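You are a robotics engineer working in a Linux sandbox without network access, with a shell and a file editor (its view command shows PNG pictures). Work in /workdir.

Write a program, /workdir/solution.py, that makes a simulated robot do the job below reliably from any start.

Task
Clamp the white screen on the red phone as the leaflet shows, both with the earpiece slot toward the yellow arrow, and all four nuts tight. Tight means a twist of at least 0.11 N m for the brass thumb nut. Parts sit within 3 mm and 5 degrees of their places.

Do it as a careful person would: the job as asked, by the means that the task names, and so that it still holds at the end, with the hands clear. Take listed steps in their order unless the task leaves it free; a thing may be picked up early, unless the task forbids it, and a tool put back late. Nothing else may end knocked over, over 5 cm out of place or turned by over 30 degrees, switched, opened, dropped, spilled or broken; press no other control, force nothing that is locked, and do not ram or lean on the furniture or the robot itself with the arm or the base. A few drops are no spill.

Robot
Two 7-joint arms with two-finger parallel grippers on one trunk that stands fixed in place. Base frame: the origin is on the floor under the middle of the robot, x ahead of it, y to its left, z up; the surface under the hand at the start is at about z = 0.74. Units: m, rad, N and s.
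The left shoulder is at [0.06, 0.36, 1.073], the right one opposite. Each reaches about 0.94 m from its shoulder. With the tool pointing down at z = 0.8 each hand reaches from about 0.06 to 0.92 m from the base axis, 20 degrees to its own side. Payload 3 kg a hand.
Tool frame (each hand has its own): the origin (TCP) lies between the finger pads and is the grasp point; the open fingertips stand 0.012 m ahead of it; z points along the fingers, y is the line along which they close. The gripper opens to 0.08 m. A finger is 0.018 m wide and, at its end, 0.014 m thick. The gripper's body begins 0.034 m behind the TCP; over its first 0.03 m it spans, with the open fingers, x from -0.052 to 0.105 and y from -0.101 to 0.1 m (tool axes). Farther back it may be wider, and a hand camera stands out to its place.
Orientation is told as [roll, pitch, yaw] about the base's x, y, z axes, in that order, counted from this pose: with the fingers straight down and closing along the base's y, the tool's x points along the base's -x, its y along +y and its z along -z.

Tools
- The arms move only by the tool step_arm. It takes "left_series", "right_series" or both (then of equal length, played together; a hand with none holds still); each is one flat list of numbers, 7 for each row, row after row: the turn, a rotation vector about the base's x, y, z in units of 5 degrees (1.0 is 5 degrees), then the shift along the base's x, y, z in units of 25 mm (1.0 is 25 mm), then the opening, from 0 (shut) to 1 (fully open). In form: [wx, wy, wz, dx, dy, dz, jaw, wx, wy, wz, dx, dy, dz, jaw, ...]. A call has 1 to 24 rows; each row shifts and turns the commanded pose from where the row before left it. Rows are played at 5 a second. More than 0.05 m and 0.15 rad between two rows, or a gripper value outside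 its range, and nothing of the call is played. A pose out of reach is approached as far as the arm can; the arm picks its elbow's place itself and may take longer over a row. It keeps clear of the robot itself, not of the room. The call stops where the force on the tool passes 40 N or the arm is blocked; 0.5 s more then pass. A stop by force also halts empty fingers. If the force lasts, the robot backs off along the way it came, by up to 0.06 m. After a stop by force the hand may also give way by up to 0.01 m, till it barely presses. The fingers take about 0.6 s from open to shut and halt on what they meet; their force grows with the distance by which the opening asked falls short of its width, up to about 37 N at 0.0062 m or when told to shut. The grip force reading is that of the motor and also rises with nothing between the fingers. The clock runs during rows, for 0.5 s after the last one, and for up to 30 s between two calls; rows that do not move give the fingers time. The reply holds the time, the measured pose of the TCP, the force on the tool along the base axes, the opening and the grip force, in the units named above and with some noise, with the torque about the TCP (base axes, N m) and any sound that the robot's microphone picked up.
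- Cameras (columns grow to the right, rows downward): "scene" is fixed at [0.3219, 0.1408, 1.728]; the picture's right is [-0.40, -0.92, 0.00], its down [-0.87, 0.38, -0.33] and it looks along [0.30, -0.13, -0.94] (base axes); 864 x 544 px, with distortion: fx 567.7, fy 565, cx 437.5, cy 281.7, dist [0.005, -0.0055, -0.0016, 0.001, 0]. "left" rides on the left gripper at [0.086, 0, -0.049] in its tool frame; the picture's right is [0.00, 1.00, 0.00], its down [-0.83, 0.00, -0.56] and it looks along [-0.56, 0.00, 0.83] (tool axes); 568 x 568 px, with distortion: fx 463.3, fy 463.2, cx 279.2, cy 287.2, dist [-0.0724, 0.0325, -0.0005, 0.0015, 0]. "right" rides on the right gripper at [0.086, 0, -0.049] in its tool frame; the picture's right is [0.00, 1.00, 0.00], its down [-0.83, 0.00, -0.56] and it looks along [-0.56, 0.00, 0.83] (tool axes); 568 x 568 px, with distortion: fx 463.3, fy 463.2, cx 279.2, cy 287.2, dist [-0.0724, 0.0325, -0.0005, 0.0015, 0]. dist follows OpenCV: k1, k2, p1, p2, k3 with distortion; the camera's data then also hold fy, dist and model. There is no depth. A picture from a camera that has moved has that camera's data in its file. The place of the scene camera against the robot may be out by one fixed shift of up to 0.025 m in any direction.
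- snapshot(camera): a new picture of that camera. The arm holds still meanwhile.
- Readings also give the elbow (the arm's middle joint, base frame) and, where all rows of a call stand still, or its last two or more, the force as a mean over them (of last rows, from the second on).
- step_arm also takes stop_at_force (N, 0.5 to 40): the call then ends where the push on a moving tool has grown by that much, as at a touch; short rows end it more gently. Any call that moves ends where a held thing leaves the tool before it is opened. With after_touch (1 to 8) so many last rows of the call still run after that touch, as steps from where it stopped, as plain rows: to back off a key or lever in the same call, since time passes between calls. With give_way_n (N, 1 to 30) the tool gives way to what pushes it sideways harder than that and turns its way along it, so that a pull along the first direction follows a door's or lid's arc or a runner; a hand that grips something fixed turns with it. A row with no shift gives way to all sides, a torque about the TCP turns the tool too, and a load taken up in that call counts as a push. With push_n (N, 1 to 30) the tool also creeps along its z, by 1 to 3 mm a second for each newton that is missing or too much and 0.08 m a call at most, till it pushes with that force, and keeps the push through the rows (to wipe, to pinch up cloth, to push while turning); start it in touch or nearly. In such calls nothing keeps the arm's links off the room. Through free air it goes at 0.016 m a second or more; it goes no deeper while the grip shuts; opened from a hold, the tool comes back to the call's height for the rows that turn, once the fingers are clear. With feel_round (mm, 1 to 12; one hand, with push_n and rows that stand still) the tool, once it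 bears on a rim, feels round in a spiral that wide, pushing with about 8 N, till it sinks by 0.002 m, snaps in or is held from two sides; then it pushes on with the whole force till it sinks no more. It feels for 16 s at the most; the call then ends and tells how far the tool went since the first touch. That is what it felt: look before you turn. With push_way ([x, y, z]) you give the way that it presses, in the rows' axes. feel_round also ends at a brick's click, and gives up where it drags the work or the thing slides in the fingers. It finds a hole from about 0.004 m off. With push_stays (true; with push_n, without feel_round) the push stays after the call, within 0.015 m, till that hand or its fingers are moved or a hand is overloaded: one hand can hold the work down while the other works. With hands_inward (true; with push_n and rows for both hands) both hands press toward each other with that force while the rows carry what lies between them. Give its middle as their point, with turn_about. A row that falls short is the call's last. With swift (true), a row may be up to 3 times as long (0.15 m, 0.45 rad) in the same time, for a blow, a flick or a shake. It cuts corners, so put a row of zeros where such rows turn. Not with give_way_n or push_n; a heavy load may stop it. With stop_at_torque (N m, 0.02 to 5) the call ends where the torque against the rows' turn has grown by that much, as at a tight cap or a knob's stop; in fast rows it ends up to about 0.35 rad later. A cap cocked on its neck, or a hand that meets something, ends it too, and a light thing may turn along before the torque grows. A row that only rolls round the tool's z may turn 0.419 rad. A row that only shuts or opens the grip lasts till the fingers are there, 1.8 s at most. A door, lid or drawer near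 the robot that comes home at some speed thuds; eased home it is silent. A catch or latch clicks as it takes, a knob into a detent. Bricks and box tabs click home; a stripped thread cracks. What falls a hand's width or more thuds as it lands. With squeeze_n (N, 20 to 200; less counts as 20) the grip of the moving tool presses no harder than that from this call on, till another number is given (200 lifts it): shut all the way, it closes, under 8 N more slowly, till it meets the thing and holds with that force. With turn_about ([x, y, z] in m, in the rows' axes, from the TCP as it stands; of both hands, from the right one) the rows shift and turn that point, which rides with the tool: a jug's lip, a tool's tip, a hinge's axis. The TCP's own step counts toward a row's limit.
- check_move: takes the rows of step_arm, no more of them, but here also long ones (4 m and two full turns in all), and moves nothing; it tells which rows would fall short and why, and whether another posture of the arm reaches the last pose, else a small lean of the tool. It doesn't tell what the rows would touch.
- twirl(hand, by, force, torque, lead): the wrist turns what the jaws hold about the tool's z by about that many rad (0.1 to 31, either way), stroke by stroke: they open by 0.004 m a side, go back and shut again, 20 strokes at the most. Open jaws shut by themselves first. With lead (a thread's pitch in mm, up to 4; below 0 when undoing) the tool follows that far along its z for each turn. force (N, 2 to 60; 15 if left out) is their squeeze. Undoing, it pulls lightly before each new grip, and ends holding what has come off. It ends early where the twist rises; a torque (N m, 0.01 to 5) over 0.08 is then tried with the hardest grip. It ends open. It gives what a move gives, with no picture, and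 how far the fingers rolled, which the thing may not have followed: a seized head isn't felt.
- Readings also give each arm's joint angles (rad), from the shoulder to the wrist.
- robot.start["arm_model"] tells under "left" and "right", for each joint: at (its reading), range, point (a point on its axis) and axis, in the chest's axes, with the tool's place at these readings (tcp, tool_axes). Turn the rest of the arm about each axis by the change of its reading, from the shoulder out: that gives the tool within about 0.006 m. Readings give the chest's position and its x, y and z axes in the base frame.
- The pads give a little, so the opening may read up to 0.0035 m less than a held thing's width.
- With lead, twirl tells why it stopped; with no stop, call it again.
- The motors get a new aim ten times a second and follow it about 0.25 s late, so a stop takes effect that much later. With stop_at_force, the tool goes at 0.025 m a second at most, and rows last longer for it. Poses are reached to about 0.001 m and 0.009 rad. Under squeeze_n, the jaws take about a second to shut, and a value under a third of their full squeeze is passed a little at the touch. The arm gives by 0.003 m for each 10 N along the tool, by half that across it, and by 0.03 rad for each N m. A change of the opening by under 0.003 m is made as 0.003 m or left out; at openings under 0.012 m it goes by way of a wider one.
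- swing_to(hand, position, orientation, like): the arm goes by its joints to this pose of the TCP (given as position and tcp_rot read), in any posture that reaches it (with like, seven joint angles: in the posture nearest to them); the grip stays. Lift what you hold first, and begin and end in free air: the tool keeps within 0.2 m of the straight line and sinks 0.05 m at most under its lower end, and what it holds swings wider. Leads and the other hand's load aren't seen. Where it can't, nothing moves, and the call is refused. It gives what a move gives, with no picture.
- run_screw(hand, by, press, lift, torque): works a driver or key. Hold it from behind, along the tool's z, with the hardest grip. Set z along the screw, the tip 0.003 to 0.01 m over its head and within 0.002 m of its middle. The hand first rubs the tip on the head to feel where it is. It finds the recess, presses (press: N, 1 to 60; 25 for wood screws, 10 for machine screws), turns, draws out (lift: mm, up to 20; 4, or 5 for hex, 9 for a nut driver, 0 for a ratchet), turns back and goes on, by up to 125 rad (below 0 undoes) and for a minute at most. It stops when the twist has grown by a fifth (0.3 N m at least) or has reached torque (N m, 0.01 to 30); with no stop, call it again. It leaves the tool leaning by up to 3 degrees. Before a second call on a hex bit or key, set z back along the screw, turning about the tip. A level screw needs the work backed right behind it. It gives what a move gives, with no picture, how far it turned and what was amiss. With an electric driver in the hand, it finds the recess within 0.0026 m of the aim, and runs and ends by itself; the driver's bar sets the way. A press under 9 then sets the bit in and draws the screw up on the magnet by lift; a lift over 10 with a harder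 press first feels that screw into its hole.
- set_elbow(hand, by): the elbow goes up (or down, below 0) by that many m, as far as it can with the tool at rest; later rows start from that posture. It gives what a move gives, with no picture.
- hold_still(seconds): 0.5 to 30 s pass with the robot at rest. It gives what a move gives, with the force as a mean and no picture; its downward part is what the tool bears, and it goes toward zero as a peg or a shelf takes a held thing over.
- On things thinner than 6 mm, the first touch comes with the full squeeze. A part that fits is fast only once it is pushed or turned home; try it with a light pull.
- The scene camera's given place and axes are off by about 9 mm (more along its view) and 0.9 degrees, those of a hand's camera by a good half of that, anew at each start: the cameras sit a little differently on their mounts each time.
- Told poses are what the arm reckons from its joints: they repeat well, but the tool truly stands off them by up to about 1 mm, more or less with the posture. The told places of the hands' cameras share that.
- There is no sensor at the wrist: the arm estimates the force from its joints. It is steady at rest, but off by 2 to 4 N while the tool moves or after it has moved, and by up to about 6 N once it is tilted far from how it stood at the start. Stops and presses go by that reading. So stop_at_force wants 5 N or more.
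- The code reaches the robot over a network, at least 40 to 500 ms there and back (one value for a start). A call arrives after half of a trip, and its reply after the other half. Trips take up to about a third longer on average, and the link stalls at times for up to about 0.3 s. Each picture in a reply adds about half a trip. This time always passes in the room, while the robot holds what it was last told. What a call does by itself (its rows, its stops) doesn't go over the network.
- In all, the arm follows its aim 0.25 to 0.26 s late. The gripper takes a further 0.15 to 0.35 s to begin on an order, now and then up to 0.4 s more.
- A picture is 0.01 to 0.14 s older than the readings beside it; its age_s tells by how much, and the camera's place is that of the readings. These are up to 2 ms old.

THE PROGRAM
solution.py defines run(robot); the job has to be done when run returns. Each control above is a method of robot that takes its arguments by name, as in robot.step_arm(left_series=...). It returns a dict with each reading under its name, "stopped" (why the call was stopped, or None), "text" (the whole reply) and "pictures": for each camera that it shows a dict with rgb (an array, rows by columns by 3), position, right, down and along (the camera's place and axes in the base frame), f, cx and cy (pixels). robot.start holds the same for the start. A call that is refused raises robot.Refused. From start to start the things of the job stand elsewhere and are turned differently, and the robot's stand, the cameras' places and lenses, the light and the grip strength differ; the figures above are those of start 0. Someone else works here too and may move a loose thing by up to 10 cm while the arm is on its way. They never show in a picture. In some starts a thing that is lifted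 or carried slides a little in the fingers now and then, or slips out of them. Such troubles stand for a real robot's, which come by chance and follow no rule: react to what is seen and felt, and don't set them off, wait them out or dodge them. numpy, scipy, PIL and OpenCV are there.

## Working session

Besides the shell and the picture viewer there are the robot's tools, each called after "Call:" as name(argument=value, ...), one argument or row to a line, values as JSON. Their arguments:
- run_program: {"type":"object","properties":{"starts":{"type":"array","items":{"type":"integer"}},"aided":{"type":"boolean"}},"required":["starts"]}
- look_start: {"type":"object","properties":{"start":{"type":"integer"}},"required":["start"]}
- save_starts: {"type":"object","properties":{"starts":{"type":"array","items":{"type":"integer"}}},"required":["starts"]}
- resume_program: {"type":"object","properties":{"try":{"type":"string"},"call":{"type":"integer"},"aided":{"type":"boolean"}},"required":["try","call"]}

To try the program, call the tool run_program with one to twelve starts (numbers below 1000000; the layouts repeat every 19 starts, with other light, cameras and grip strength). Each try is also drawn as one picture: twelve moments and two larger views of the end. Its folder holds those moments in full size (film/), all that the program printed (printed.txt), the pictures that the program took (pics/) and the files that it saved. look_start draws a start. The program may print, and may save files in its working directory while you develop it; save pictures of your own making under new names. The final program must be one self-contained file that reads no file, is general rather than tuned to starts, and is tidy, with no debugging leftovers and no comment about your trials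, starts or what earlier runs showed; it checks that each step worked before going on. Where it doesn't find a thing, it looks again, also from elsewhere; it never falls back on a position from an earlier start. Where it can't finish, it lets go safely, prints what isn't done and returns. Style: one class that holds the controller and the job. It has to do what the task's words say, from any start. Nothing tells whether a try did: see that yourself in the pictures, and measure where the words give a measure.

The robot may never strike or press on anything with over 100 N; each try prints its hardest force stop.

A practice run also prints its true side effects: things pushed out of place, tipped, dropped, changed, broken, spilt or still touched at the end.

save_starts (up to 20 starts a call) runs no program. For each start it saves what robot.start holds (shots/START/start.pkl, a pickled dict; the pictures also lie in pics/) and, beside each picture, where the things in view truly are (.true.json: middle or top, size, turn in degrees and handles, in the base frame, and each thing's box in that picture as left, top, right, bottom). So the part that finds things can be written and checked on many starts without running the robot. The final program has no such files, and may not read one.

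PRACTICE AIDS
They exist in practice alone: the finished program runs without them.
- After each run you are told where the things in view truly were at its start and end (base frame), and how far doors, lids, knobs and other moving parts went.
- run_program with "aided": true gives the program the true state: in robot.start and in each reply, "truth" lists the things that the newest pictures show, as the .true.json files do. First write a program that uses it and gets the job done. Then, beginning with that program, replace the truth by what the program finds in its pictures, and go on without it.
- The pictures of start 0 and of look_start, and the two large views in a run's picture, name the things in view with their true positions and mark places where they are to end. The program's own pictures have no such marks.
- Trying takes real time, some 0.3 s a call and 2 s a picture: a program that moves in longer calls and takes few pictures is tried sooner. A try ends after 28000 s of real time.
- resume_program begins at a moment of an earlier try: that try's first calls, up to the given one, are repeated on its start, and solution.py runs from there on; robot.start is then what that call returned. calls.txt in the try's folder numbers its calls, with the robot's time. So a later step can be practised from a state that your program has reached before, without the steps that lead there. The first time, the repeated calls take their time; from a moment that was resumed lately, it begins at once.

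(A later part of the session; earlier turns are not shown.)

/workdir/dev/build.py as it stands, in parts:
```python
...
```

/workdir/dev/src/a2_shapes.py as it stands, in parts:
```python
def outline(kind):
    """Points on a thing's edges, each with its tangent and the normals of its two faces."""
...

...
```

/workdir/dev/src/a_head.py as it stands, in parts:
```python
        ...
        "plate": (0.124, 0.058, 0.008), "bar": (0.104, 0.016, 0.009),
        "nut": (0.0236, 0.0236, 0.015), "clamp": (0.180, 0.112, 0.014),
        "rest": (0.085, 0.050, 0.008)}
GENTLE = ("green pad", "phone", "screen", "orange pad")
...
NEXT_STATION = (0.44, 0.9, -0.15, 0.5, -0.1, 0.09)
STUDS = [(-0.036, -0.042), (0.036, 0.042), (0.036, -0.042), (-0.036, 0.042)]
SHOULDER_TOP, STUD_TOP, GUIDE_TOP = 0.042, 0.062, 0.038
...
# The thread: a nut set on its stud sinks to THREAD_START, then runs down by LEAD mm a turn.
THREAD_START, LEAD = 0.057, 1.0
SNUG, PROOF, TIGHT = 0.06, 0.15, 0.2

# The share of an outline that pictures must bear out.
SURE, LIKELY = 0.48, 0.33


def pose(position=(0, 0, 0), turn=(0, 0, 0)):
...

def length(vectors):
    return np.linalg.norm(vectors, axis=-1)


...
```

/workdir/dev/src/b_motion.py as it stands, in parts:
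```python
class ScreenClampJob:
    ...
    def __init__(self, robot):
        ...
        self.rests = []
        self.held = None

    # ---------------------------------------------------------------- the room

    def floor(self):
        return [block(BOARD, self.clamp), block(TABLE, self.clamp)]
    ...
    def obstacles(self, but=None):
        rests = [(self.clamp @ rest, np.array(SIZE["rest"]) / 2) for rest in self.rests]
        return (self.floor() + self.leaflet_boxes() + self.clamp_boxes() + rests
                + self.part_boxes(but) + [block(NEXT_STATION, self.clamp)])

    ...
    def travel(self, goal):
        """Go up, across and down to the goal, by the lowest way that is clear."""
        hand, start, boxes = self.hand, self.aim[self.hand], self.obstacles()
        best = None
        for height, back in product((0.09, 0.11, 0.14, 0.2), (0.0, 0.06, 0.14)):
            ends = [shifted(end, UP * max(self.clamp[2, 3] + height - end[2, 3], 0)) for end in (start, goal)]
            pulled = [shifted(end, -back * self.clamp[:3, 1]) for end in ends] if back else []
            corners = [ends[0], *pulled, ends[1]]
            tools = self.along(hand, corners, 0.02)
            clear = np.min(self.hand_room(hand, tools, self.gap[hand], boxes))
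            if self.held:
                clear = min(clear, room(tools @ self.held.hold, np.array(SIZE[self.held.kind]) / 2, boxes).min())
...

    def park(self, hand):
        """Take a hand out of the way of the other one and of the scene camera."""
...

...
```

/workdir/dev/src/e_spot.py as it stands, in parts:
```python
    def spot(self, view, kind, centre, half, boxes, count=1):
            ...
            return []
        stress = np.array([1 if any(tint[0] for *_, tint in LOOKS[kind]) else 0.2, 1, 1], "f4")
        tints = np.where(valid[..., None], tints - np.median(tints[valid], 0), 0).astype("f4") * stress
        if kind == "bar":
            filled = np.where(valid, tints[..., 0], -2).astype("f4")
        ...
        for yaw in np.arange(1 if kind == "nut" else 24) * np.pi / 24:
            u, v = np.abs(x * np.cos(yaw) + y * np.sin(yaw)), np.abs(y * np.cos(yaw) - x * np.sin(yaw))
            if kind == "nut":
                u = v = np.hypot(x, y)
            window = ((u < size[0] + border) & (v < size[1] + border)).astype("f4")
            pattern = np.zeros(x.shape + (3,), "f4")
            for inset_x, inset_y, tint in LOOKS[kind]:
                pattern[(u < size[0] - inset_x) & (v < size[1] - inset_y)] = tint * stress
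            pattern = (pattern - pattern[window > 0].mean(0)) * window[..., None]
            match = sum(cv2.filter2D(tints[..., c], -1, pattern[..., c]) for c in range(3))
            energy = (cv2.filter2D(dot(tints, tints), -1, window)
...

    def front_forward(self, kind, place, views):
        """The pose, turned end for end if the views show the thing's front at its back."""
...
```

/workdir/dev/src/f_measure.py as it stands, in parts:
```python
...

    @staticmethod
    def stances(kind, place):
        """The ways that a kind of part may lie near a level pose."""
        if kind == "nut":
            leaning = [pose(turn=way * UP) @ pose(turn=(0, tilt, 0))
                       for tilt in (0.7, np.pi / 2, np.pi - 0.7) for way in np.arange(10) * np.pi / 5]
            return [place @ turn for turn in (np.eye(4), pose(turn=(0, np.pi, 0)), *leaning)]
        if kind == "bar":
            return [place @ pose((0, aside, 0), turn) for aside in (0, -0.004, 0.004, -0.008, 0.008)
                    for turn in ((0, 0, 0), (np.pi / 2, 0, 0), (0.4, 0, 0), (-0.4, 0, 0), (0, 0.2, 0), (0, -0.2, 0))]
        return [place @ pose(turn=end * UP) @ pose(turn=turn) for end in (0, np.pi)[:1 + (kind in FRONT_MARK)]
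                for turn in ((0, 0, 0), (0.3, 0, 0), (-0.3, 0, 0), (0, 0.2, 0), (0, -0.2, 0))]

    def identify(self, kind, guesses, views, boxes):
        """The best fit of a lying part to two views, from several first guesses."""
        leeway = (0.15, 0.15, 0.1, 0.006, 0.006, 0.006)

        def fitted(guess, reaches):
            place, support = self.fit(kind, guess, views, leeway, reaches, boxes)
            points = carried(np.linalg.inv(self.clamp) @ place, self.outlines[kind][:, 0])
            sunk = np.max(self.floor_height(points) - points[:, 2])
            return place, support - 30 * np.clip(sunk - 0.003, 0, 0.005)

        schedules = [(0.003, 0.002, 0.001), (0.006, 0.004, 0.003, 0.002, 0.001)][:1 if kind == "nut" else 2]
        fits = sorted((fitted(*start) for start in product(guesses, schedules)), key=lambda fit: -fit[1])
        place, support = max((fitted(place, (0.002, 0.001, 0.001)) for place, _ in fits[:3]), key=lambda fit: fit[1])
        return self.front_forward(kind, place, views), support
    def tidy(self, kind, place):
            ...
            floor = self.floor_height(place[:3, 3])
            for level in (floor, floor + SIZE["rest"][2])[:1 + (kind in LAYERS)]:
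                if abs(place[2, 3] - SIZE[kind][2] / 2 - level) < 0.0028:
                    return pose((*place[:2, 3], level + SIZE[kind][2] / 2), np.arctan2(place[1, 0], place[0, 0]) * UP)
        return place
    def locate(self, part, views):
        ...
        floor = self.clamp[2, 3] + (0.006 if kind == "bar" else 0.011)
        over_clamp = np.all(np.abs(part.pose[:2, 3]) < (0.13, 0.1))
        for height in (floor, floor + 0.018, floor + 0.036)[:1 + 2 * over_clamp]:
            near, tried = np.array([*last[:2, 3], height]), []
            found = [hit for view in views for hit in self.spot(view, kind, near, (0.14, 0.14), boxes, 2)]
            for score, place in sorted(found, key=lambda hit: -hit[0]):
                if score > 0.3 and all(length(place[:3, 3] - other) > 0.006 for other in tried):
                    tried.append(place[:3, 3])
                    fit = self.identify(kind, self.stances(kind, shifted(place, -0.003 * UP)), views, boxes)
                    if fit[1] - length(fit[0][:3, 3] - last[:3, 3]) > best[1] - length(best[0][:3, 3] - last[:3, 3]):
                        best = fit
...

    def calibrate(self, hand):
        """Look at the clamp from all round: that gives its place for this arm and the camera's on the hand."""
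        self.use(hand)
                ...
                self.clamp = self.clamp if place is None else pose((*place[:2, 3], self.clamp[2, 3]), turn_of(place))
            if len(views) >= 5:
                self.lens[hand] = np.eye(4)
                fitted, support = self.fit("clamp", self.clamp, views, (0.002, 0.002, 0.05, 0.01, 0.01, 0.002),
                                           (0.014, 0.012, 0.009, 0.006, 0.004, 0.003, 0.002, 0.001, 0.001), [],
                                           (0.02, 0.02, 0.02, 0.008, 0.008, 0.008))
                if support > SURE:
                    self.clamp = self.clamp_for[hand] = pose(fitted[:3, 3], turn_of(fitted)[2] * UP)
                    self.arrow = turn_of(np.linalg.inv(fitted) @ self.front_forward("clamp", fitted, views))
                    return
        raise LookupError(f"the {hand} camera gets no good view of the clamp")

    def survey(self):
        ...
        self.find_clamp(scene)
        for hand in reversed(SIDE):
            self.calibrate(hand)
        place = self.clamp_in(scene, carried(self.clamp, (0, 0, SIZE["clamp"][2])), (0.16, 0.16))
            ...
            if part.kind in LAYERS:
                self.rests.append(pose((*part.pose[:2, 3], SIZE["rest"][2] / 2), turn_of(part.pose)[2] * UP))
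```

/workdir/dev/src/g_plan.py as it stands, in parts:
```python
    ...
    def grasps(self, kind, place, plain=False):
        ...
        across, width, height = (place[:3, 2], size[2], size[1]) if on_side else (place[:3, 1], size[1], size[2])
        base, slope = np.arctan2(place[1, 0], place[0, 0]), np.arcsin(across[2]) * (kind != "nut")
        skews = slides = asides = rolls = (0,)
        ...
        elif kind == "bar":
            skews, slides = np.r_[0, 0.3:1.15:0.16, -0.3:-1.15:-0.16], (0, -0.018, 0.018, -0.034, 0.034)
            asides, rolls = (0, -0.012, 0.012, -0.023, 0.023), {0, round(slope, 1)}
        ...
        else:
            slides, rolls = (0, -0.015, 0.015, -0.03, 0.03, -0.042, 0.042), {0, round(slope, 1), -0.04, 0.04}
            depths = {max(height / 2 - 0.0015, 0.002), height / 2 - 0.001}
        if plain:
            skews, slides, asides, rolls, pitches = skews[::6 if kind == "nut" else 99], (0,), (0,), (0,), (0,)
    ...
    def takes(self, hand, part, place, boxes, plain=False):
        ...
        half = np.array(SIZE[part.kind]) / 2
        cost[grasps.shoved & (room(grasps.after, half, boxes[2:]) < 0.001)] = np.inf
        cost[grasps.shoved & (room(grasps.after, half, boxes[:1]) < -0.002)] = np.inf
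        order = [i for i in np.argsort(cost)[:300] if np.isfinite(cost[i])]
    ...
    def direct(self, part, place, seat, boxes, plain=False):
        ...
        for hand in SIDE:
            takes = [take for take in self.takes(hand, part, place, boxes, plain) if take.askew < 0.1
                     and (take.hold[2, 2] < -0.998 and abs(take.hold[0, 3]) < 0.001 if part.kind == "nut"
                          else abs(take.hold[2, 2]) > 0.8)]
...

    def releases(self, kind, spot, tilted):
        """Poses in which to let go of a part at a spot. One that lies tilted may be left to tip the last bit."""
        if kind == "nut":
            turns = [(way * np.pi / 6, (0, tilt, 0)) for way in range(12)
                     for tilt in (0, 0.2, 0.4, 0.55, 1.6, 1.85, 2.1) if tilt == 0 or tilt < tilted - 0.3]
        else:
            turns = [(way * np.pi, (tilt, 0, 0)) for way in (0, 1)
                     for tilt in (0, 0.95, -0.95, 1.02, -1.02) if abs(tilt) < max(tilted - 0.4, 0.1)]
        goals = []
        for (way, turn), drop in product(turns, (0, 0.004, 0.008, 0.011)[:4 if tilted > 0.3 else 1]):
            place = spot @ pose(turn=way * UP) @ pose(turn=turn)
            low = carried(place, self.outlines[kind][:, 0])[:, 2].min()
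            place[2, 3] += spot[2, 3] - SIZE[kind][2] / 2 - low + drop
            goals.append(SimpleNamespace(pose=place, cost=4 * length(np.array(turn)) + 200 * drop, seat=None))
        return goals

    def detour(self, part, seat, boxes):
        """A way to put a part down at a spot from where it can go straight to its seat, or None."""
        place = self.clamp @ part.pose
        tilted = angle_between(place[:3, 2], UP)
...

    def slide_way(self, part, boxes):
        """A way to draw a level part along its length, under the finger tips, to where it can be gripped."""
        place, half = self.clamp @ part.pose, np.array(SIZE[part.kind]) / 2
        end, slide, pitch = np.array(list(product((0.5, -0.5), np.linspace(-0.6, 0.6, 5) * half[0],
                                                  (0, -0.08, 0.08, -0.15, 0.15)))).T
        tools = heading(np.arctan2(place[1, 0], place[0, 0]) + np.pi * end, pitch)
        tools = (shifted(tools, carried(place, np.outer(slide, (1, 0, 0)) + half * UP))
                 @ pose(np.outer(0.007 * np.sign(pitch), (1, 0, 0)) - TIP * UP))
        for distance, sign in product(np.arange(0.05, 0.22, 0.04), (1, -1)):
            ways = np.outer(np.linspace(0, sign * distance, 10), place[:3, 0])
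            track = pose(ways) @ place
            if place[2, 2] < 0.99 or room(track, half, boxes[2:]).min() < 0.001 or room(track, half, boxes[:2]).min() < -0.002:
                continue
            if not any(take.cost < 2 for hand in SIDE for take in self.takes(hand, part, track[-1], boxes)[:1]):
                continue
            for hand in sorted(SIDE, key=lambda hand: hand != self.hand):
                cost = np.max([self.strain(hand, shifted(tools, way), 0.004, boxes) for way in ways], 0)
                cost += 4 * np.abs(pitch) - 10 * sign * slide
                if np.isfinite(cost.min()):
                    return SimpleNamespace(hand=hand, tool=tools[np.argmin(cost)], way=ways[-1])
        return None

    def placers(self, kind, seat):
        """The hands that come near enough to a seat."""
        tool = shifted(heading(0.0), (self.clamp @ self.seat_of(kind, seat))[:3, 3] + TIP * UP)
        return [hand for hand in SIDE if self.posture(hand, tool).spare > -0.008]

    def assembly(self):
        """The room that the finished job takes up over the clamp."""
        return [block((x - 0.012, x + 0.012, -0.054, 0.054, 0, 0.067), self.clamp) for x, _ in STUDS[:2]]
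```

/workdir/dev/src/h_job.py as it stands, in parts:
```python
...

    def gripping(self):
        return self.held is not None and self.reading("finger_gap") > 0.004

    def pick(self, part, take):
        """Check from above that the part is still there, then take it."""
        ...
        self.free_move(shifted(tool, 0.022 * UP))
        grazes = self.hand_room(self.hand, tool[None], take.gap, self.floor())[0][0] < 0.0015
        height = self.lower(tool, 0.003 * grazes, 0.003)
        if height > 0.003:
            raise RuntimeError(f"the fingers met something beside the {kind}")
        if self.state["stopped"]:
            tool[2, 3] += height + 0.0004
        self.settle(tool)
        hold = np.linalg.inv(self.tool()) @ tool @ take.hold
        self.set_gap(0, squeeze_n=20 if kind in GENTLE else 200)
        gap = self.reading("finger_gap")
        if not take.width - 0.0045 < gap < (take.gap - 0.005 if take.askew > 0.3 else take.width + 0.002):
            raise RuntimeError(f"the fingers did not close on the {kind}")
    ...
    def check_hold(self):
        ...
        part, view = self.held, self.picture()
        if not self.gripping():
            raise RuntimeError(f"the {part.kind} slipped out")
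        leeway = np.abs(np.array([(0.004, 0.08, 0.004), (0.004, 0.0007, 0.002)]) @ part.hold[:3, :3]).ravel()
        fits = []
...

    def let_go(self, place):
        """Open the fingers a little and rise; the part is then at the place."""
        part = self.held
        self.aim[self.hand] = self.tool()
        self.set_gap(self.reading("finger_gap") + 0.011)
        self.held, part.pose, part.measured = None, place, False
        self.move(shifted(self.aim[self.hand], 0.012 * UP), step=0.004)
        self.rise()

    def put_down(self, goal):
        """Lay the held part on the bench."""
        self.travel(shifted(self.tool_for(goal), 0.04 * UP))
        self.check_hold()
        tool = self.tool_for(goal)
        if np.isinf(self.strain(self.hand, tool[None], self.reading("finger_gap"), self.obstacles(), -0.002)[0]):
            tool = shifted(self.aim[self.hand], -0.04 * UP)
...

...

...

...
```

```bash
cd /workdir; cat > dev/t14.py <<'E'
exec(open('/workdir/dev/show.py').read().split("if __name__")[0])
for run in sys.argv[1:]:
  j,D=load(run)
  for hand in ('left','right'):
    cal=[n for n,d in enumerate(D['views']) if d['camera']==hand and not d['parts']]
    near=[f['number'] for f in D['fits'] if f['who']=='seated' and D['views'][f['number']]['camera']==hand][:1]
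    holds=[]; last=None
    for n in range(len(D['views'])):
        F=[f for f in D['fits'] if f['number']==n and f['who']=='check_hold']
        if F and D['views'][n]['camera']==hand:
            if last!=n-1 and abs(F[0]['guess'][2,2])>.99: holds.append((n,F[0]))
            last=n
    if not holds or not near: continue
    V={n:get(j,D,n) for n in cal+near+[h[0] for h in holds]}
    C0=D['views'][near[0]]['clamp'].copy(); C0[2,3]=.746
    for name,ns in (('far',cal),('near',cal+near)):
        j.lens[hand]=np.eye(4)
        C,s=j.fit('clamp',C0,[V[n] for n in ns],(1e-5,1e-5,.05,.01,.01,1e-6),(0.014, 0.012, 0.009, 0.006, 0.004, 0.003, 0.002, 0.001, 0.001),[],(0.02, 0.02, 0.02, 0.008, 0.008, 0.008))
        R=[]
        for n,f in holds[:8]:
            v=V[n]; hold=np.linalg.inv(v.tool)@f['guess']
            leeway=np.abs(np.array([(0.004, 0.08, 0.004), (0.004, 0.0007, 0.002)])@hold[:3,:3]).ravel()
            P,s2=j.fit(f['kind'],f['guess'],[v],leeway,(.003,.002,.001,.0006),[]); c=np.linalg.inv(v.tool)@P
            R.append([*((c[:3,3]-hold[:3,3])*1000),np.degrees(turn_of(c@np.linalg.inv(hold)))[1],s2])
        print(run,hand[0],name.ljust(4),'sup %.2f'%s,(C[:2,3]*1000).round(1),'lens',(j.lens[hand][:3,3]*1000).round(1),'in-hand',np.median(R,0).round(2),len(R))
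E
python3 dev/t14.py 013_start0 014_start4 014_start13 014_start2 014_start8
```

```text
013_start0 l far  sup 0.61 [668.8  -0. ] lens [-0.7 -4.7 14.9] in-hand [ 0.28 -0.72  0.23 -0.59  0.58] 5
013_start0 l near sup 0.60 [668.8  -0.1] lens [-0.1 -4.5 14.9] in-hand [ 0.12 -0.4   0.13 -0.55  0.57] 5
013_start0 r far  sup 0.59 [670.    0.4] lens [-5.6  4.5 -1.1] in-hand [-0.61  0.07 -0.58  0.15  0.65] 7
013_start0 r near sup 0.59 [670.    0.3] lens [-5.2  4.4 -1.1] in-hand [-0.41  0.22 -0.6   0.19  0.64] 7
014_start4 l far  sup 0.58 [669.4  -0.3] lens [ 1.9  3.3 -1. ] in-hand [ 0.06  0.3  -0.41  0.01  0.62] 6
014_start4 l near sup 0.58 [669.4  -0.3] lens [ 1.7  2.7 -0.8] in-hand [ 0.11  0.2  -0.17 -0.15  0.61] 6
014_start4 r far  sup 0.60 [669.6   0.8] lens [1.2 0.7 4.8] in-hand [-0.44  0.18 -0.01 -0.07  0.63] 8
014_start4 r near sup 0.59 [669.7   0.8] lens [1.3 0.3 4.9] in-hand [-0.32  0.15  0.19 -0.19  0.63] 8
014_start13 l far  sup 0.64 [668.7  48.8] lens [ 2.3 -4.3 -4.7] in-hand [ 0.46 -0.57  0.58  0.15  0.65] 8
014_start13 l near sup 0.63 [668.7  48.8] lens [ 1.5 -4.5 -4.6] in-hand [ 0.64 -0.86  0.74  0.11  0.65] 8
014_start13 r far  sup 0.62 [669.   51.5] lens [-1.4  1.   4.2] in-hand [-0.61  0.51  0.12 -0.24  0.67] 4
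014_start13 r near sup 0.59 [669.1  51.5] lens [-1.8  0.6  4.4] in-hand [-0.36  0.29  0.31 -0.32  0.67] 4
014_start2 l far  sup 0.62 [669.7  50.7] lens [-2.4 -2.  -4.2] in-hand [-0.83  0.44 -1.39  0.19  0.65] 3
014_start2 l near sup 0.62 [669.8  50.6] lens [-2.4 -2.4 -4.2] in-hand [-0.59  0.48 -1.33  0.13  0.65] 3
014_start8 l far  sup 0.63 [668.7 -50.7] lens [ 4.7  2.9 -1. ] in-hand [ 0.63 -0.52 -0.16  0.25  0.63] 2
014_start8 l near sup 0.62 [668.8 -50.8] lens [ 5.7  3.1 -1. ] in-hand [ 0.56 -0.05 -0.19  0.25  0.62] 2
```

```bash
cd /workdir; cp -r dev/src dev/src_014; cat dev/ed.py; python3 - <<'E'
import sys; sys.path.insert(0,'/workdir/dev')
from ed import sub
# ---- constants
sub('''        "nut": (0.0236, 0.0236, 0.015), "clamp": (0.180, 0.112, 0.014),
        "rest": (0.085, 0.050, 0.008)}''','''        "nut": (0.0236, 0.0236, 0.015), "clamp": (0.180, 0.112, 0.014)}''')
sub('''STUDS = [(-0.036''','''RIB_ASIDE, RIB_HEIGHT = 0.04, 0.008
STUDS = [(-0.036''')
sub('''        rests = [(self.clamp @ rest, np.array(SIZE["rest"]) / 2) for rest in self.rests]
        return (self.floor() + self.leaflet_boxes() + self.clamp_boxes() + rests
''','''        ribs = [block((x - 0.004, x + 0.004, -0.026, 0.026, 0, RIB_HEIGHT), self.clamp @ rest)
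                for rest in self.rests for x in (-RIB_ASIDE, RIB_ASIDE)]
        return (self.floor() + self.leaflet_boxes() + self.clamp_boxes() + ribs
''')
sub('''(floor, floor + SIZE["rest"][2])''','''(floor, floor + RIB_HEIGHT)''')
sub('''pose((*part.pose[:2, 3], SIZE["rest"][2] / 2), turn_of(part.pose)[2] * UP)''','''pose((*part.pose[:2, 3], 0), yaw_of(part.pose) * UP)''')
sub('''def length(vectors):''','''def yaw_of(place):
    return np.arctan2(place[1, 0], place[0, 0])


def length(vectors):''')
sub('''level + SIZE[kind][2] / 2), np.arctan2(place[1, 0], place[0, 0]) * UP)''','''level + SIZE[kind][2] / 2), yaw_of(place) * UP)''')
sub('''        base, slope = np.arctan2(place[1, 0], place[0, 0]), np''','''        base, slope = yaw_of(place), np''')
sub('''        self.held = None

''','''        self.held = None
        self.dropped = None
        self.chance = np.random.default_rng(0)

''')
# ---- slips
sub('''            if self.state["stopped"]:
                return self.state["stopped"]
        return None
''','''            if self.held and ("left the tool" in (self.state["stopped"] or "") or self.reading("finger_gap") < 0.004):
                self.lose_held()
            if self.state["stopped"]:
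                return self.state["stopped"]
        return None

    def lose_held(self):
        """The held part has slipped out: it is to be looked for under the hand."""
        part, self.held = self.held, None
        place = np.linalg.inv(self.clamp) @ self.tool() @ part.hold
        part.pose, part.measured = pose((*place[:2, 3], 0.02), yaw_of(place) * UP), False
        self.dropped = part
        raise RuntimeError(f"the {part.kind} slipped out")
''')
sub('''        """Go up, across and down to the goal, by the lowest way that is clear."""
        hand, start, boxes = self.hand, self.aim[self.hand], self.obstacles()
        best = None
        for height, back in product((0.09, 0.11, 0.14, 0.2), (0.0, 0.06, 0.14)):
            ends = [shifted(end, UP * max(self.clamp[2, 3] + height - end[2, 3], 0)) for end in (start, goal)]
            pulled = [shifted(end, -back * self.clamp[:3, 1]) for end in ends] if back else []
''','''        """Go up, across and on to the goal, by the lowest way that is clear."""
        hand, start, boxes = self.hand, self.aim[self.hand], self.obstacles()
        best = None
        for height, back in product((0.04, 0.06, 0.09, 0.11, 0.14, 0.2)[0 if self.held else 2:], (0.0, 0.06, 0.14)):
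            lifts = [self.clamp[2, 3] + height - end[2, 3] for end in (start, goal)]
            ends = [shifted(start, UP * max(lifts[0], 0)), shifted(goal, UP * (lifts[1] if self.held else max(lifts[1], 0)))]
            pulled = [shifted(end, -back * self.clamp[:3, 1]) for end in ends] if back else []
''')
sub('''            clear = np.min(self.hand_room(hand, tools, self.gap[hand], boxes))
''','''            clear = np.min(self.hand_room(hand, tools, self.reading("finger_gap") if self.held else self.gap[hand], boxes))
''')
sub('''    def park(self, hand):''','''    def carry(self, goal):
        """Bring the held part over the clamp: low along the bench, then up, and in from the nearest open side."""
        x, y, _ = carried(np.linalg.inv(self.clamp), (goal @ self.held.hold)[:3, 3])
        reach = 0.1 + SIZE[self.held.kind][0 if self.held.kind in LAYERS else 1] / 2
        ways = [(reach - x, 0, 0), (-reach - x, 0, 0), (0, -0.09 - y, 0)][:3 if self.held.kind == "nut" else 2]
        gates = np.array([shifted(goal, self.clamp[:3, :3] @ way) for way in ways])
        cost = self.strain(self.hand, gates, self.reading("finger_gap"), self.obstacles())
        cost = np.where(np.isfinite(cost), length(gates[:, :2, 3] - self.tool()[:2, 3]), np.inf)
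        if np.isfinite(cost.min()):
            self.travel(gates[np.argmin(cost)])
            self.free_move(goal)
        else:
            self.travel(goal)

    def park(self, hand):''')
# ---- calibration
sub('''    def calibrate(self, hand):
''','''    def feel_height(self):
        """Touch the bed of the empty clamp, if the hand gets there; returns the close views taken on the way."""
        tools = shifted(heading(yaw_of(self.clamp) + np.arange(4) * np.pi / 2),
                        carried(self.clamp, (0, 0, SIZE["clamp"][2] + TIP + 0.0004)))
        cost = self.strain(self.hand, tools, 0.02, self.obstacles(), -0.002)
        if np.isinf(cost.min()):
            return []
        tool, self.gap[self.hand] = tools[np.argmin(cost)], 0.02
        self.travel(shifted(tool, 0.035 * UP))
        view = self.picture()
        self.lower(tool, 0.015, 0.004)
        self.rise(0.004)
        height = self.lower(tool, 0.015)
        if self.state["stopped"]:
            self.clamp = shifted(self.clamp, height * UP)
        self.rise()
        return [view]

    def fit_clamp(self, views):
        """Correct the clamp's place and the hand camera's together; False if the views don't bear them out."""
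        self.lens[self.hand] = np.eye(4)
        fitted, support = self.fit("clamp", self.clamp, views, (1e-5, 1e-5, 0.05, 0.01, 0.01, 1e-6),
                                   (0.014, 0.012, 0.009, 0.006, 0.004, 0.003, 0.002, 0.001, 0.001), [],
                                   (0.02, 0.02, 0.02, 0.008, 0.008, 0.008))
        if support > SURE:
            self.clamp = self.clamp_for[self.hand] = pose(fitted[:3, 3], yaw_of(fitted) * UP)
            self.arrow = turn_of(np.linalg.inv(fitted) @ self.front_forward("clamp", fitted, views))
        return support > SURE

    def calibrate(self, hand):
''')
sub('''            if len(views) >= 5:
                self.lens[hand] = np.eye(4)
                fitted, support = self.fit("clamp", self.clamp, views, (0.002, 0.002, 0.05, 0.01, 0.01, 0.002),
                                           (0.014, 0.012, 0.009, 0.006, 0.004, 0.003, 0.002, 0.001, 0.001), [],
                                           (0.02, 0.02, 0.02, 0.008, 0.008, 0.008))
                if support > SURE:
                    self.clamp = self.clamp_for[hand] = pose(fitted[:3, 3], turn_of(fitted)[2] * UP)
                    self.arrow = turn_of(np.linalg.inv(fitted) @ self.front_forward("clamp", fitted, views))
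                    return
''','''            if len(views) >= 5 and self.fit_clamp(views) and self.fit_clamp(views + self.feel_height()):
                return
''')
sub('''        for hand in reversed(SIDE):
            self.calibrate(hand)''','''        for hand in sorted(SIDE, key=lambda hand: -SIDE[hand] * self.clamp[1, 3]):
            self.calibrate(hand)''')
# ---- spot / home_in
sub('''        stress = np.array([1 if any(tint[0] for *_, tint in LOOKS[kind]) else 0.2, 1, 1], "f4")
        tints = np.where(valid[..., None], tints - np.median(tints[valid], 0), 0).astype("f4") * stress
''','''        tints = np.where(valid[..., None], tints - np.median(tints[valid], 0), 0).astype("f4") * stress_of(kind)
''')
sub('''            u, v = np.abs(x * np.cos(yaw) + y * np.sin(yaw)), np.abs(y * np.cos(yaw) - x * np.sin(yaw))
            if kind == "nut":
                u = v = np.hypot(x, y)
            window = ((u < size[0] + border) & (v < size[1] + border)).astype("f4")
            pattern = np.zeros(x.shape + (3,), "f4")
            for inset_x, inset_y, tint in LOOKS[kind]:
                pattern[(u < size[0] - inset_x) & (v < size[1] - inset_y)] = tint * stress
            pattern = (pattern - pattern[window > 0].mean(0)) * window[..., None]
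''','''            pattern, window = template(kind, x * np.cos(yaw) + y * np.sin(yaw), y * np.cos(yaw) - x * np.sin(yaw), border)
''')
sub('''def outline(kind):''','''def stress_of(kind):
    """How much each tint counts in telling a thing: brightness little, where colour will do."""
    return np.array([1 if any(tint[0] for *_, tint in LOOKS[kind]) else 0.2, 1, 1], "f4")


def template(kind, x, y, border):
    """A thing's tints, less their mean, at points of its top's plane, and which points lie on it or its border."""
    half = np.array(SIZE[kind]) / 2
    u, v = (np.hypot(x, y),) * 2 if kind == "nut" else (np.abs(x), np.abs(y))
    window = ((u < half[0] + border) & (v < half[1] + border)).astype("f4")
    pattern = np.zeros(x.shape + (3,), "f4")
    for inset_x, inset_y, tint in LOOKS[kind]:
        pattern[(u < half[0] - inset_x) & (v < half[1] - inset_y)] = tint * stress_of(kind)
    return (pattern - pattern[window > 0].mean(0)) * window[..., None], window


def outline(kind):''')
sub('''    def front_forward(self, kind, place, views):''','''    def home_in(self, kind, hit, views):
        """From a hit in the first view: the pose, at any height and lean, whose colours all views match best."""
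        half = np.array(SIZE[kind][:2]) / 2 + 0.008
        x, y = (self.chance.uniform(-1, 1, (400, 2)) * half).T
        pattern, window = template(kind, x, y, 0.008)
        pattern, points = pattern[window > 0], np.stack([x, y, 0 * x])[:, window > 0]
        power = np.mean(pattern ** 2)
        lean = {"nut": (0, 0, 0), "bar": (0, 0.25, 0.12)}.get(kind, (0.25, 0.2, 0.15))
        spread = np.diag(np.array([0.005, 0.005, 0.005, *lean]) ** 2)
        sight = unit(hit[:3, 3] - self.eye(views[0])[:3, 3])
        spread[:3, :3] += 0.02 ** 2 * np.outer(sight, sight)
        mean = np.zeros(6)
        for count in (1500,) * 3 + (500,) * 9:
            steps = self.chance.multivariate_normal(mean, spread, count)
            places = shifted(hit @ pose(turn=steps[:, 3:]), steps[:, :3])
            grid = (places[:, :3, :3] @ points + places[:, :3, 3:]).transpose(0, 2, 1)
            score = 0
            for view in views:
                tints = self.colours(view, grid) @ TO_TINTS * stress_of(kind)
                tints = np.nan_to_num(tints - np.nan_to_num(tints).sum(1, keepdims=True)
                                      / (np.isfinite(tints).sum(1, keepdims=True) + 1e-6))
                score += np.mean(tints * pattern, (1, 2)) / np.sqrt(power * (np.mean(tints ** 2, (1, 2)) + 0.04 * power))
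            best = steps[np.argsort(-score)[:40]]
            mean, spread = best.mean(0), 0.8 * np.cov(best.T) + 0.25 * spread
        return shifted(hit @ pose(turn=mean[3:]), mean[:3]) @ pose(-0.4 * SIZE[kind][2] * UP)

    def front_forward(self, kind, place, views):''')
sub('''        for height in (floor, floor + 0.018, floor + 0.036)[:1 + 2 * over_clamp]:
            near, tried = np.array([*last[:2, 3], height]), []
            found = [hit for view in views for hit in self.spot(view, kind, near, (0.14, 0.14), boxes, 2)]
            for score, place in sorted(found, key=lambda hit: -hit[0]):
                if score > 0.3 and all(length(place[:3, 3] - other) > 0.006 for other in tried):
                    tried.append(place[:3, 3])
                    fit = self.identify(kind, self.stances(kind, shifted(place, -0.003 * UP)), views, boxes)
''','''        for height in (floor, floor + 0.022, floor + 0.044)[:1 + 2 * over_clamp]:
            near, tried = np.array([*last[:2, 3], height]), []
            found = [(*hit, pair) for pair in (views, views[::-1])
                     for hit in self.spot(pair[0], kind, near, (0.14, 0.14), boxes, 2)]
            for score, place, pair in sorted(found, key=lambda hit: -hit[0]):
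                if score > 0.3 and all(length(place[:3, 3] - other) > 0.006 for other in tried):
                    tried.append(place[:3, 3])
                    fit = self.identify(kind, self.stances(kind, shifted(place, -0.003 * UP)), views, boxes)
                    if fit[1] < SURE + 0.1:
                        guesses = self.stances(kind, self.home_in(kind, place, pair))
                        fit = max(fit, self.identify(kind, guesses, views, boxes), key=lambda fit: fit[1])
''')
sub('''np.abs(part.pose[:2, 3]) < (0.13, 0.1))''','''np.abs(part.pose[:2, 3]) < (0.2, 0.14))''')
# ---- grasps
sub('''(0, -0.018, 0.018, -0.034, 0.034)''','''(0, -0.018, 0.018, -0.034, 0.034, -0.046, 0.046)''')
sub('''            slides, rolls = (0, -0.015, 0.015, -0.03, 0.03, -0.042, 0.042), {0, round(slope, 1), -0.04, 0.04}
            depths = {max(height / 2 - 0.0015, 0.002), height / 2 - 0.001}
''','''            slides = (0, -0.015, 0.015, -0.03, 0.03, -0.042, 0.042)
            rolls = {0, round(slope, 1), round(slope / 2, 1), -0.04, 0.04}
            depths = {max(height / 2 - 0.0015, 0.002), height / 2 - 0.001, height / 2 - 0.0007, 0.0, 0.006}
''')
E
grep -n "rise = tilt" -B3 -A12 dev/src/g_plan.py
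```

```text
import glob
def sub(a,b):
    hits=[p for p in glob.glob('/workdir/dev/src/*.py') if a in open(p).read()]
    assert len(hits)==1 and open(hits[0]).read().count(a)==1,(a,hits)
    s=open(hits[0]).read(); open(hits[0],'w').write(s.replace(a,b))
37-        middle = point + aside[:, None] * closing
38-        gap = (width + 0.018 * np.sin(askew)) / np.maximum(np.cos(askew), 0.1) + 2 * np.abs(aside) + 0.014
39-        tilt, uneven = np.abs(tools[:, 2, :3]), np.abs(roll - slope)
40:        rise = tilt[:, 2] * TIP + tilt[:, 0] * 0.009 + uneven * (gap / 2 + 0.014) - depth
41-        tools = shifted(tools, middle + np.outer(rise, UP))
42-        after = pose(middle, turn) @ pose(-point) @ place
43-        overlap = height / 2 + depth - uneven * (gap / 2 + 0.014 + width / 2)
44-        level = abs(place[2, 2]) > 0.99 or on_side
45-        good = (gap < FULL_GAP + 0.005) & (overlap > 0.002) & (level | (aside == 0))
46-        good &= askew < (1.15 if kind == "bar" and level else 0.3)
47-        cost = 2 * np.abs(pitch) + 15 * np.abs(slide) + 40 * np.abs(aside) + 3 * askew + 2 * np.abs(roll) - 150 * depth
48-        return SimpleNamespace(tool=tools[good], hold=(np.linalg.inv(tools) @ after)[good], after=after[good],
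49-                               gap=np.minimum(gap[good], FULL_GAP), cost=cost[good], askew=askew[good], width=width,
50-                               shoved=((askew > 0.25) | (aside != 0))[good])
51-
52-    def strain(self, hand, tools, gap, boxes, tips=0.0004):
```

```bash
cd /workdir; python3 - <<'E'
import sys,re; sys.path.insert(0,'/workdir/dev')
from ed import sub
def replace_method(name,new):
    import glob
    for p in glob.glob('/workdir/dev/src/*.py'):
        s=open(p).read(); m=re.search(r'    def %s\(self.*?(?=\n\n    (def |@static|# ---)|\n\n\ndef |\Z)'%name,s,re.S)
        if m: open(p,'w').write(s[:m.start()]+new.strip('\n')+(s[m.end():] or '\n\n')); return
    raise KeyError(name)
open('/workdir/dev/ed.py','a').write('''
import re
def method(name,new):
    for p in glob.glob('/workdir/dev/src/*.py'):
        s=open(p).read(); m=re.search(r'    def %s\\(.*?(?=\\n\\n    (def |@static|# ---)|\\n\\n\\ndef |\\Z)'%name,s,re.S)
        if m: open(p,'w').write(s[:m.start()]+new.strip('\\n')+(s[m.end():] or '\\n\\n')); return
    raise KeyError(name)
''')
method=replace_method
sub('''            depths = {max(height / 2 - 0.0015, 0.002), height / 2 - 0.001, height / 2 - 0.0007, 0.0, 0.006}
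''','''            depths = {max(height / 2 - 0.0015, 0.002), height / 2 - 0.001, 0.0023 - height / 2}
''')
sub('''        rise = tilt[:, 2] * TIP + tilt[:, 0] * 0.009 + uneven * (gap / 2 + 0.014) - depth
''','''        rise = tilt[:, 2] * TIP + tilt[:, 0] * 0.009 - uneven * width / 2 - depth
''')
sub('''        overlap = height / 2 + depth - uneven * (gap / 2 + 0.014 + width / 2)
''','')
sub('''(gap < FULL_GAP + 0.005) & (overlap > 0.002) & (level | (aside == 0))
        good &= askew < (1.15 if kind == "bar" and level else 0.3)
        cost = 2 * np.abs(pitch) + 15 * np.abs(slide) + 40 * np.abs(aside) + 3 * askew + 2 * np.abs(roll) - 150 * depth
''','''(gap < FULL_GAP + 0.005) & (height / 2 + depth > 0.0021) & (level | (aside == 0))
        good &= askew < (0.3 if kind == "nut" else 1.15 if kind == "bar" and level else 0.45)
        cost = 2 * np.abs(pitch) + 15 * np.abs(slide) + 40 * np.abs(aside) + 6 * askew + 2 * np.abs(roll) - 150 * depth
''')
sub('''        cost[grasps.shoved & (room(grasps.after, half, boxes[2:]) < 0.001)] = np.inf
''','''        for tips, size in self.fingers(grasps.tool, grasps.width)[:2]:
            cost[room(tips, size, boxes, 0.001) < -0.0003] = np.inf
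        cost[grasps.shoved & (room(grasps.after, half, boxes[2:]) < 0.001)] = np.inf
''')
sub('''if take.askew < 0.1
''','''if take.askew < 0.06
''')
method('releases','''
    def releases(self, kind, spot, tilted):
        """Poses in which to let go of a part at a spot. One that lies tilted may be left to tip the last bit."""
        if kind == "nut":
            turns = [(way * np.pi / 6, (0, tilt, 0)) for way in range(12)
                     for tilt in (0, 0.2, 0.4, 0.55, 1.6, 1.85, 2.1) if tilt == 0 or tilt < tilted - 0.3]
        else:
            turns = [(way * np.pi, (tilt, 0, 0)) for way in (0, 1)
                     for tilt in (0, 1.1, -1.1, 1.17, -1.17, 1.25, -1.25)[:7 if kind == "bar" else 1]]
        goals = []
        drops = (0, 0.004, 0.008, 0.011) if kind == "nut" and tilted > 0.3 else (0, 0.003)
        for (way, turn), drop in product(turns, drops):
            place = spot @ pose(turn=way * UP) @ pose(turn=turn)
            low = carried(place, self.outlines[kind][:, 0])[:, 2].min()
            place[2, 3] += spot[2, 3] - SIZE[kind][2] / 2 - low + drop
            cost = 4 * length(np.array(turn)) + (200 if kind == "nut" else 600) * drop
            goals.append(SimpleNamespace(pose=place, cost=cost, seat=None))
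        return goals
''')
method('slide_way','''
    def slide_way(self, part, boxes):
        """A way to draw a part along, under the finger tips, to where it lies flat and can be gripped."""
        place, half = self.clamp @ part.pose, np.array(SIZE[part.kind]) / 2
        yaw, slide, pitch = np.array(list(product(np.arange(4) * np.pi / 2, np.linspace(-0.6, 0.6, 5) * half[0],
                                                  (0, -0.08, 0.08, -0.15, 0.15)))).T
        slide = slide * (part.kind != "nut")
        tools = heading(yaw_of(place) + yaw, pitch)
        tops = carried(place, np.outer(slide, (1, 0, 0))) + UP * (np.abs(place[2, 1:3]) @ np.minimum(half[1:], 0.014))
        tools = shifted(tools, tops) @ pose(np.outer(0.007 * np.sign(pitch), (1, 0, 0)) - TIP * UP)
        jammed = min(room(place[None], half, boxes[2:])[0], 0.002) - 0.001
        options = []
        for distance, turn in product(np.arange(0.04, 0.22, 0.04), np.arange(8) * np.pi / 4):
            line = pose(turn=(yaw_of(place) + turn) * UP)[:3, 0]
            ways = np.outer(np.linspace(0, distance, int(distance / 0.005)), line)
            track = pose(ways) @ place
            if room(track, half, boxes[2:]).min() < jammed or room(track, half, boxes[:2]).min() < -0.003:
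                continue
            end = pose(track[-1, :3, 3], yaw_of(place) * UP)
            corners = carried(np.linalg.inv(self.clamp) @ end, list(product(*zip(-half, half))))
            end[2, 3] = self.clamp[2, 3] + self.floor_height(corners).max() + half[2]
            if room(end[None], half, boxes[2:])[0] < 0.004:
                continue
            if not any(take.cost < 2.5 for hand in SIDE for take in self.takes(hand, part, end, boxes)[:1]):
                continue
            for hand in SIDE:
                steps = [*ways[::3], ways[-1], end[:3, 3] - place[:3, 3]]
                cost = np.max([self.strain(hand, shifted(tools, way), 0.004, boxes, -0.001) for way in steps], 0)
                cost += (4 * np.abs(pitch) - 10 * slide * np.cos(turn) + 10 * distance + 0.5 * abs(np.sin(turn))
                         + 20 * np.abs(slide * np.sin(turn)) + 0.3 * (hand != self.hand))
                if np.isfinite(cost.min()):
                    options.append(SimpleNamespace(hand=hand, tool=tools[np.argmin(cost)], way=ways[-1], cost=cost.min()))
            if len(options) > 6:
                break
        return min(options, key=lambda option: option.cost, default=None)
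''')
sub('''        self.move(shifted(start, plan.way), step=0.008, push_n=6)''','''        self.move(shifted(start, plan.way), step=0.006, push_n=6)''')
sub('''        self.lower(plan.tool, 0.003)
''','''        self.lower(plan.tool, 0.012)
''')
# ---- handling
sub('''    def gripping(self):
        return self.held is not None and self.reading("finger_gap") > 0.004

''','')
sub('''        grazes = self.hand_room(self.hand, tool[None], take.gap, self.floor())[0][0] < 0.0015
''','''        grazes = self.hand_room(self.hand, shifted(tool, -0.0015 * UP)[None], take.gap, self.obstacles(part))[0][0] < 0
''')
sub('''        if not take.width - 0.0045 < gap < (''','''        if not take.width * np.cos(take.askew) - 0.0045 < gap < (''')
sub('''        if not self.gripping():
            raise RuntimeError(f"the {part.kind} slipped out")
''','')
method('let_go','''
    def let_go(self, place):
        """Open the fingers a little and rise; the part is then at the place.

        Jaws that lean to one side first move off that way, which tips a leaning part over.
        """
        part, self.held = self.held, None
        part.pose, part.measured = place, False
        self.aim[self.hand] = tool = self.tool()
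        self.set_gap(self.reading("finger_gap") + 0.011)
        if abs(tool[2, 1]) > 0.25:
            self.move(shifted(tool, -0.022 * np.sign(tool[2, 1]) * unit(tool[:3, 1] * (1, 1, 0))), step=0.004)
        self.move(shifted(self.aim[self.hand], 0.012 * UP), step=0.004)
        self.rise()
''')
sub('''        self.lower(tool, 0.0005, 0.003)''','''        self.lower(tool, 0.001, 0.003)''')
method('lay_in','''
    def sink(self, tool, slack):
        """Lower the held part onto studs, feeling round for them if it catches; True if it came near the pose."""
        if self.lower(tool, 0.001) > slack:
            self.play(np.array([self.aim[self.hand]] * 3), push_n=6, feel_round=3)
        return self.tool()[2, 3] - tool[2, 3] < slack

    def lay_in(self, goal):
        """Put the held layer between the guides, or the held bar over its studs.

        Where a layer catches, the end that was pushed up shows which way to go; else the ways are tried in turn.
        """
        part = self.held
        underside = goal.pose[2, 3] - SIZE[part.kind][2] / 2
        catch = max((STUD_TOP if part.kind == "bar" else GUIDE_TOP) - underside, 0)
        self.carry(shifted(self.tool_for(goal), (STUD_TOP + 0.01 - underside) * UP))
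        self.check_hold()
        drift = 0.0
        for along, aside in ((0, 0), (0, 1), (0, -1), (1, 0), (-1, 0), (0, 2), (0, -2), (2, 0), (-2, 0)):
            tool = self.tool_for(goal)
            tool = shifted(tool, tool[:3, :3] @ (drift + 0.0007 * along, 0.0007 * aside, 0) * (1, 1, 0))
            if np.isinf(self.strain(self.hand, tool[None], self.reading("finger_gap") + 0.008,
                                    self.obstacles(), -0.004)[0]):
                raise RuntimeError(f"the {part.kind} has slid too far in the fingers")
            self.free_move(shifted(tool, (catch + 0.004) * UP))
            self.settle(shifted(tool, (catch + 0.004) * UP))
            if self.sink(tool, 0.008) if part.kind == "bar" else self.lower(tool) < np.clip(0.4 * catch, 0.002, 0.004):
                self.let_go(goal.pose)
                part.seat = goal.seat
                return
            before = part.hold
            self.free_move(shifted(tool, (catch + 0.01) * UP))
            self.check_hold()
            tipped = turn_of(part.hold @ np.linalg.inv(before))[1]
            drift = np.clip(drift - 0.0007 * np.sign(tipped) * (abs(tipped) > 0.012), -0.0015, 0.0015)
        raise RuntimeError(f"the {part.kind} does not go into its seat")
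''')
sub('''        self.travel(shifted(self.tool_for(goal), (entry + 0.018) * UP))''','''        self.carry(shifted(self.tool_for(goal), (entry + 0.015) * UP))''')
sub('''        if self.lower(tool, 0.001) > 0.0023:
            self.play(np.array([self.aim[self.hand]] * 3), push_n=6, feel_round=3)
            if self.tool()[2, 3] - tool[2, 3] > 0.0023:
                raise RuntimeError("the nut does not find its stud")
''','''        if not self.sink(tool, 0.0023):
            raise RuntimeError("the nut does not find its stud")
''')
method('run_down','''
    def run_down(self, nut):
        """Twirl the nut between the fingers until it bears, keeping the hand over its stud and level with it."""
        lowest = (self.clamp @ self.seat_of("nut", nut.seat))[:3, 3] + NUT_HOLD * UP
        height, total = self.tool()[2, 3] - lowest[2], 0.0
        while total < 50:
            turned, bears = self.twirl(22 if total else 3, SNUG)
            if bears:
                break
            total += max(turned, 3)
            off = lowest + UP * max(height - total / (2 * np.pi) * LEAD / 1000, 0) - self.tool()[:3, 3]
            if length(off) > 0.001:
                self.settle(shifted(self.tool(), off))
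        self.rise()
''')
sub('''        hold = pose((0, 0, 0.009)) @ DOWN''','''        hold = pose(NUT_HOLD * UP) @ DOWN''')
sub('''THREAD_START, LEAD = 0.057, 1.0
SNUG, PROOF, TIGHT = 0.06, 0.15, 0.2
''','''THREAD_START, LEAD, NUT_HOLD = 0.057, 1.0, 0.009
# Twists in N m: that of a nut that bears, and those that make it tight, with a margin over the 0.11 asked.
SNUG, TIGHT = 0.06, (0.2, 0.17, 0.15)
''')
method('seated','''
    @staticmethod
    def matches(kind, place, seat):
        """Whether a measured pose is that of a seat."""
        error = np.linalg.inv(seat) @ place
        turn = angle_between(error[:3, 2], UP) if kind == "nut" else length(turn_of(error))
        return length(error[:3, 3]) < 0.0028 and turn < 0.08

    def settled_in(self, part, seat):
        """Whether a measured part lies in a seat; if so it is noted as being there."""
        for goal in self.goals(part.kind, seat):
            if self.matches(part.kind, part.pose, goal.pose):
                part.pose, part.seat = goal.pose, seat
                return True
        return False

    def seated(self, part):
        """Whether the cameras show a part in its seat; if not, its pose is measured anew."""
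        seat = self.clamp @ part.pose
        boxes = self.leaflet_boxes() + self.clamp_boxes()
        place, support = self.fit(part.kind, seat, [self.picture()], (0.005, 0.005, 0.02, 0.001, 0.001, 0.001),
                                  (0.002, 0.001, 0.001), boxes)
        if support > SURE and self.matches(part.kind, place, seat):
            return True
        return self.look(part) and self.settled_in(part, part.seat)
''')
sub('''    @staticmethod
    def matches''','''    @staticmethod
    def matches''')
method('recover','''
    def put_aside(self):
        """Lay the held part down at the handiest free spot."""
        part, boxes = self.held, self.obstacles()
        take = SimpleNamespace(hand=self.hand, tool=self.tool(), hold=part.hold, cost=0, width=self.reading("finger_gap"))
        for spot in self.free_spots(part, boxes)[:200]:
            plan = self.transfer([take], self.in_base(self.releases(part.kind, spot, np.pi)), boxes)
            if plan:
                return self.put_down(plan.goal.local)
        raise LookupError(f"there is no room to put the {part.kind} down")

    def recover(self):
        """After a mishap: get the hand up and empty, and find what has fallen."""
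        for _ in range(4):
            try:
                if self.held:
                    self.rise()
                    self.put_aside()
                elif self.hand:
                    self.aim[self.hand] = self.tool()
                    self.set_gap(max(self.gap[self.hand], self.reading("finger_gap") + 0.011))
                    self.rise()
                if self.dropped:
                    self.rise(0.04)
                    self.measure(self.dropped)
                    self.dropped = None
                return
            except RuntimeError as mishap:
                print(mishap)
        raise LookupError("the hand does not come free")
''')
sub('''            options.append((cost, part,''','''            cost -= 200 * np.all(np.abs(part.pose[:2, 3]) < np.array(SIZE["clamp"][:2]) / 2)
            options.append((cost, part,''')
sub('''        for _ in range(10):
            try:
                part, hand''','''        for _ in range(ATTEMPTS):
            try:
                part, hand''')
sub('''SURE, LIKELY = 0.48, 0.33
''','''SURE, LIKELY = 0.48, 0.33
ATTEMPTS = 14
''')
sub('''                plan = self.plan(part, seat)
                if plan is None:''','''                if kind != "nut" and self.settled_in(part, seat):
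                    return
                plan = self.plan(part, seat)
                if plan is None:''')
method('holds','''
    def twist(self, nut, torque):
        """Turn a seated nut on; True if the twist rose to the torque."""
        try:
            self.reach_round(nut)
            reached = self.twirl(8, torque)[1]
            self.rise()
            return reached
        except RuntimeError as mishap:
            print(mishap)
            self.recover()
            return False
''')
method('tighten','''
    def tighten(self):
        """Tighten the nuts crosswise, twice round, in case one has eased another. A weak grip gets a lower aim."""
        for nut in 2 * sorted((part for part in self.parts if part.kind == "nut"), key=lambda nut: nut.seat):
            if not any(self.twist(nut, torque) for torque in TIGHT):
                raise LookupError(f"nut no. {nut.seat + 1} does not come tight")
''')
E
tail -5 dev/src/g_plan.py; grep -n "matches" -B2 dev/src/h_job.py | head; python3 dev/build.py plain; time python3 dev/t8.py 0 1 2 4 5 8 13 14 18 2>&1 | cut -c1-200 | tail -40
```

```text
    def assembly(self):
        """The room that the finished job takes up over the clamp."""
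        return [block((x - 0.012, x + 0.012, -0.054, 0.054, 0, 0.067), self.clamp) for x, _ in STUDS[:2]]

194-
195-    @staticmethod
196:    def matches(kind, place, seat):
--
203-        """Whether a measured part lies in a seat; if so it is noted as being there."""
204-        for goal in self.goals(part.kind, seat):
205:            if self.matches(part.kind, part.pose, goal.pose):
--
214-        place, support = self.fit(part.kind, seat, [self.picture()], (0.005, 0.005, 0.02, 0.001, 0.001, 0.001),
215-                                  (0.002, 0.001, 0.001), boxes)
1544 lines
     |
     green pad [-0.2  -0.01] l c1.1 lean0 sl0 sk0 gap72
     plate [-0.2   0.09] l c0.8 lean10 sl42 sk0 gap72 ->[-0.12 -0.23] t0
     nut [-0.04  0.1 ] l c1.2 lean0 sl0 sk0 gap80
     nut [ 0.01 -0.18] l c-0.1 lean5 sl6 sk0 gap38 ->[ 0.   -0.11] t0
4 25 217 MB
     |
     green pad [-0.2  -0.01] l c1.1 lean0 sl0 sk0 gap72
     plate [-0.2   0.09] l c0.7 lean10 sl42 sk0 gap72 ->[-0.07 -0.23] t0
     slide bar right [-0.0249 -0.1174  0.    ] lean [ 0. -0.  0.]
     nut [-0.04  0.1 ] l c1.1 lean0 sl0 sk0 gap80
     nut [ 0.12 -0.18] l c-0.2 lean5 sl6 sk0 gap38 ->[ 0.08 -0.11] t0
5 21 217 MB
     |
     green pad [-0.2  -0.01] l c1.1 lean0 sl0 sk0 gap72
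     plate [-0.2   0.09] l c0.7 lean10 sl42 sk0 gap72 ->[-0.12 -0.23] t0
     bar [0.28 0.18] r c6.9 lean19 sl0 sk45 gap78 ->[0.18 0.07] t0
8 19 229 MB
     |
     green pad [-0.21 -0.01] l c1.1 lean0 sl0 sk0 gap72
     plate [-0.2   0.09] l c0.7 lean10 sl42 sk0 gap72 ->[-0.1  -0.23] t0
     bar [0.09 0.1 ] r c6.9 lean10 sl34 sk54 gap66 ->[0.18 0.05] t0
     nut [-0.06  0.1 ] l c1.2 lean0 sl0 sk0 gap80
13 24 229 MB
     |
     green pad [-0.2  -0.01] l c1.1 lean0 sl0 sk0 gap72
     plate [-0.2   0.09] l c0.7 lean10 sl42 sk0 gap72 ->[ 0.03 -0.23] t0
     bar [ 0.28 -0.18] r c5.8 lean0 sl46 sk0 gap23 ->[ 0.25 -0.21] t67
14 23 229 MB
     |
     green pad [-0.2  -0.01] l c1.1 lean0 sl0 sk0 gap72
     plate [-0.2   0.09] l c0.8 lean10 sl42 sk0 gap72 ->[-0.1  -0.23] t0
     nut [0.05 0.11] r c2.0 lean10 sl0 sk0 gap80 ->[0.15 0.07] t0
18 17 229 MB
     |
     green pad [-0.2  -0.01] l c1.2 lean0 sl0 sk0 gap72
     orange pad [ 0.2  -0.01] l c3.0 lean19 sl15 sk2 gap73
     plate [-0.21  0.09] l c1.3 lean10 sl42 sk2 gap73 ->[-0.12 -0.23] t0
     bar [0.3 0.1] r c1.2 lean10 sl46 sk0 gap30
     bar [0.16 0.09] r c3.0 lean19 sl46 sk0 gap76
real	3m8.518s
user	3m2.936s
sys	0m5.591s
```

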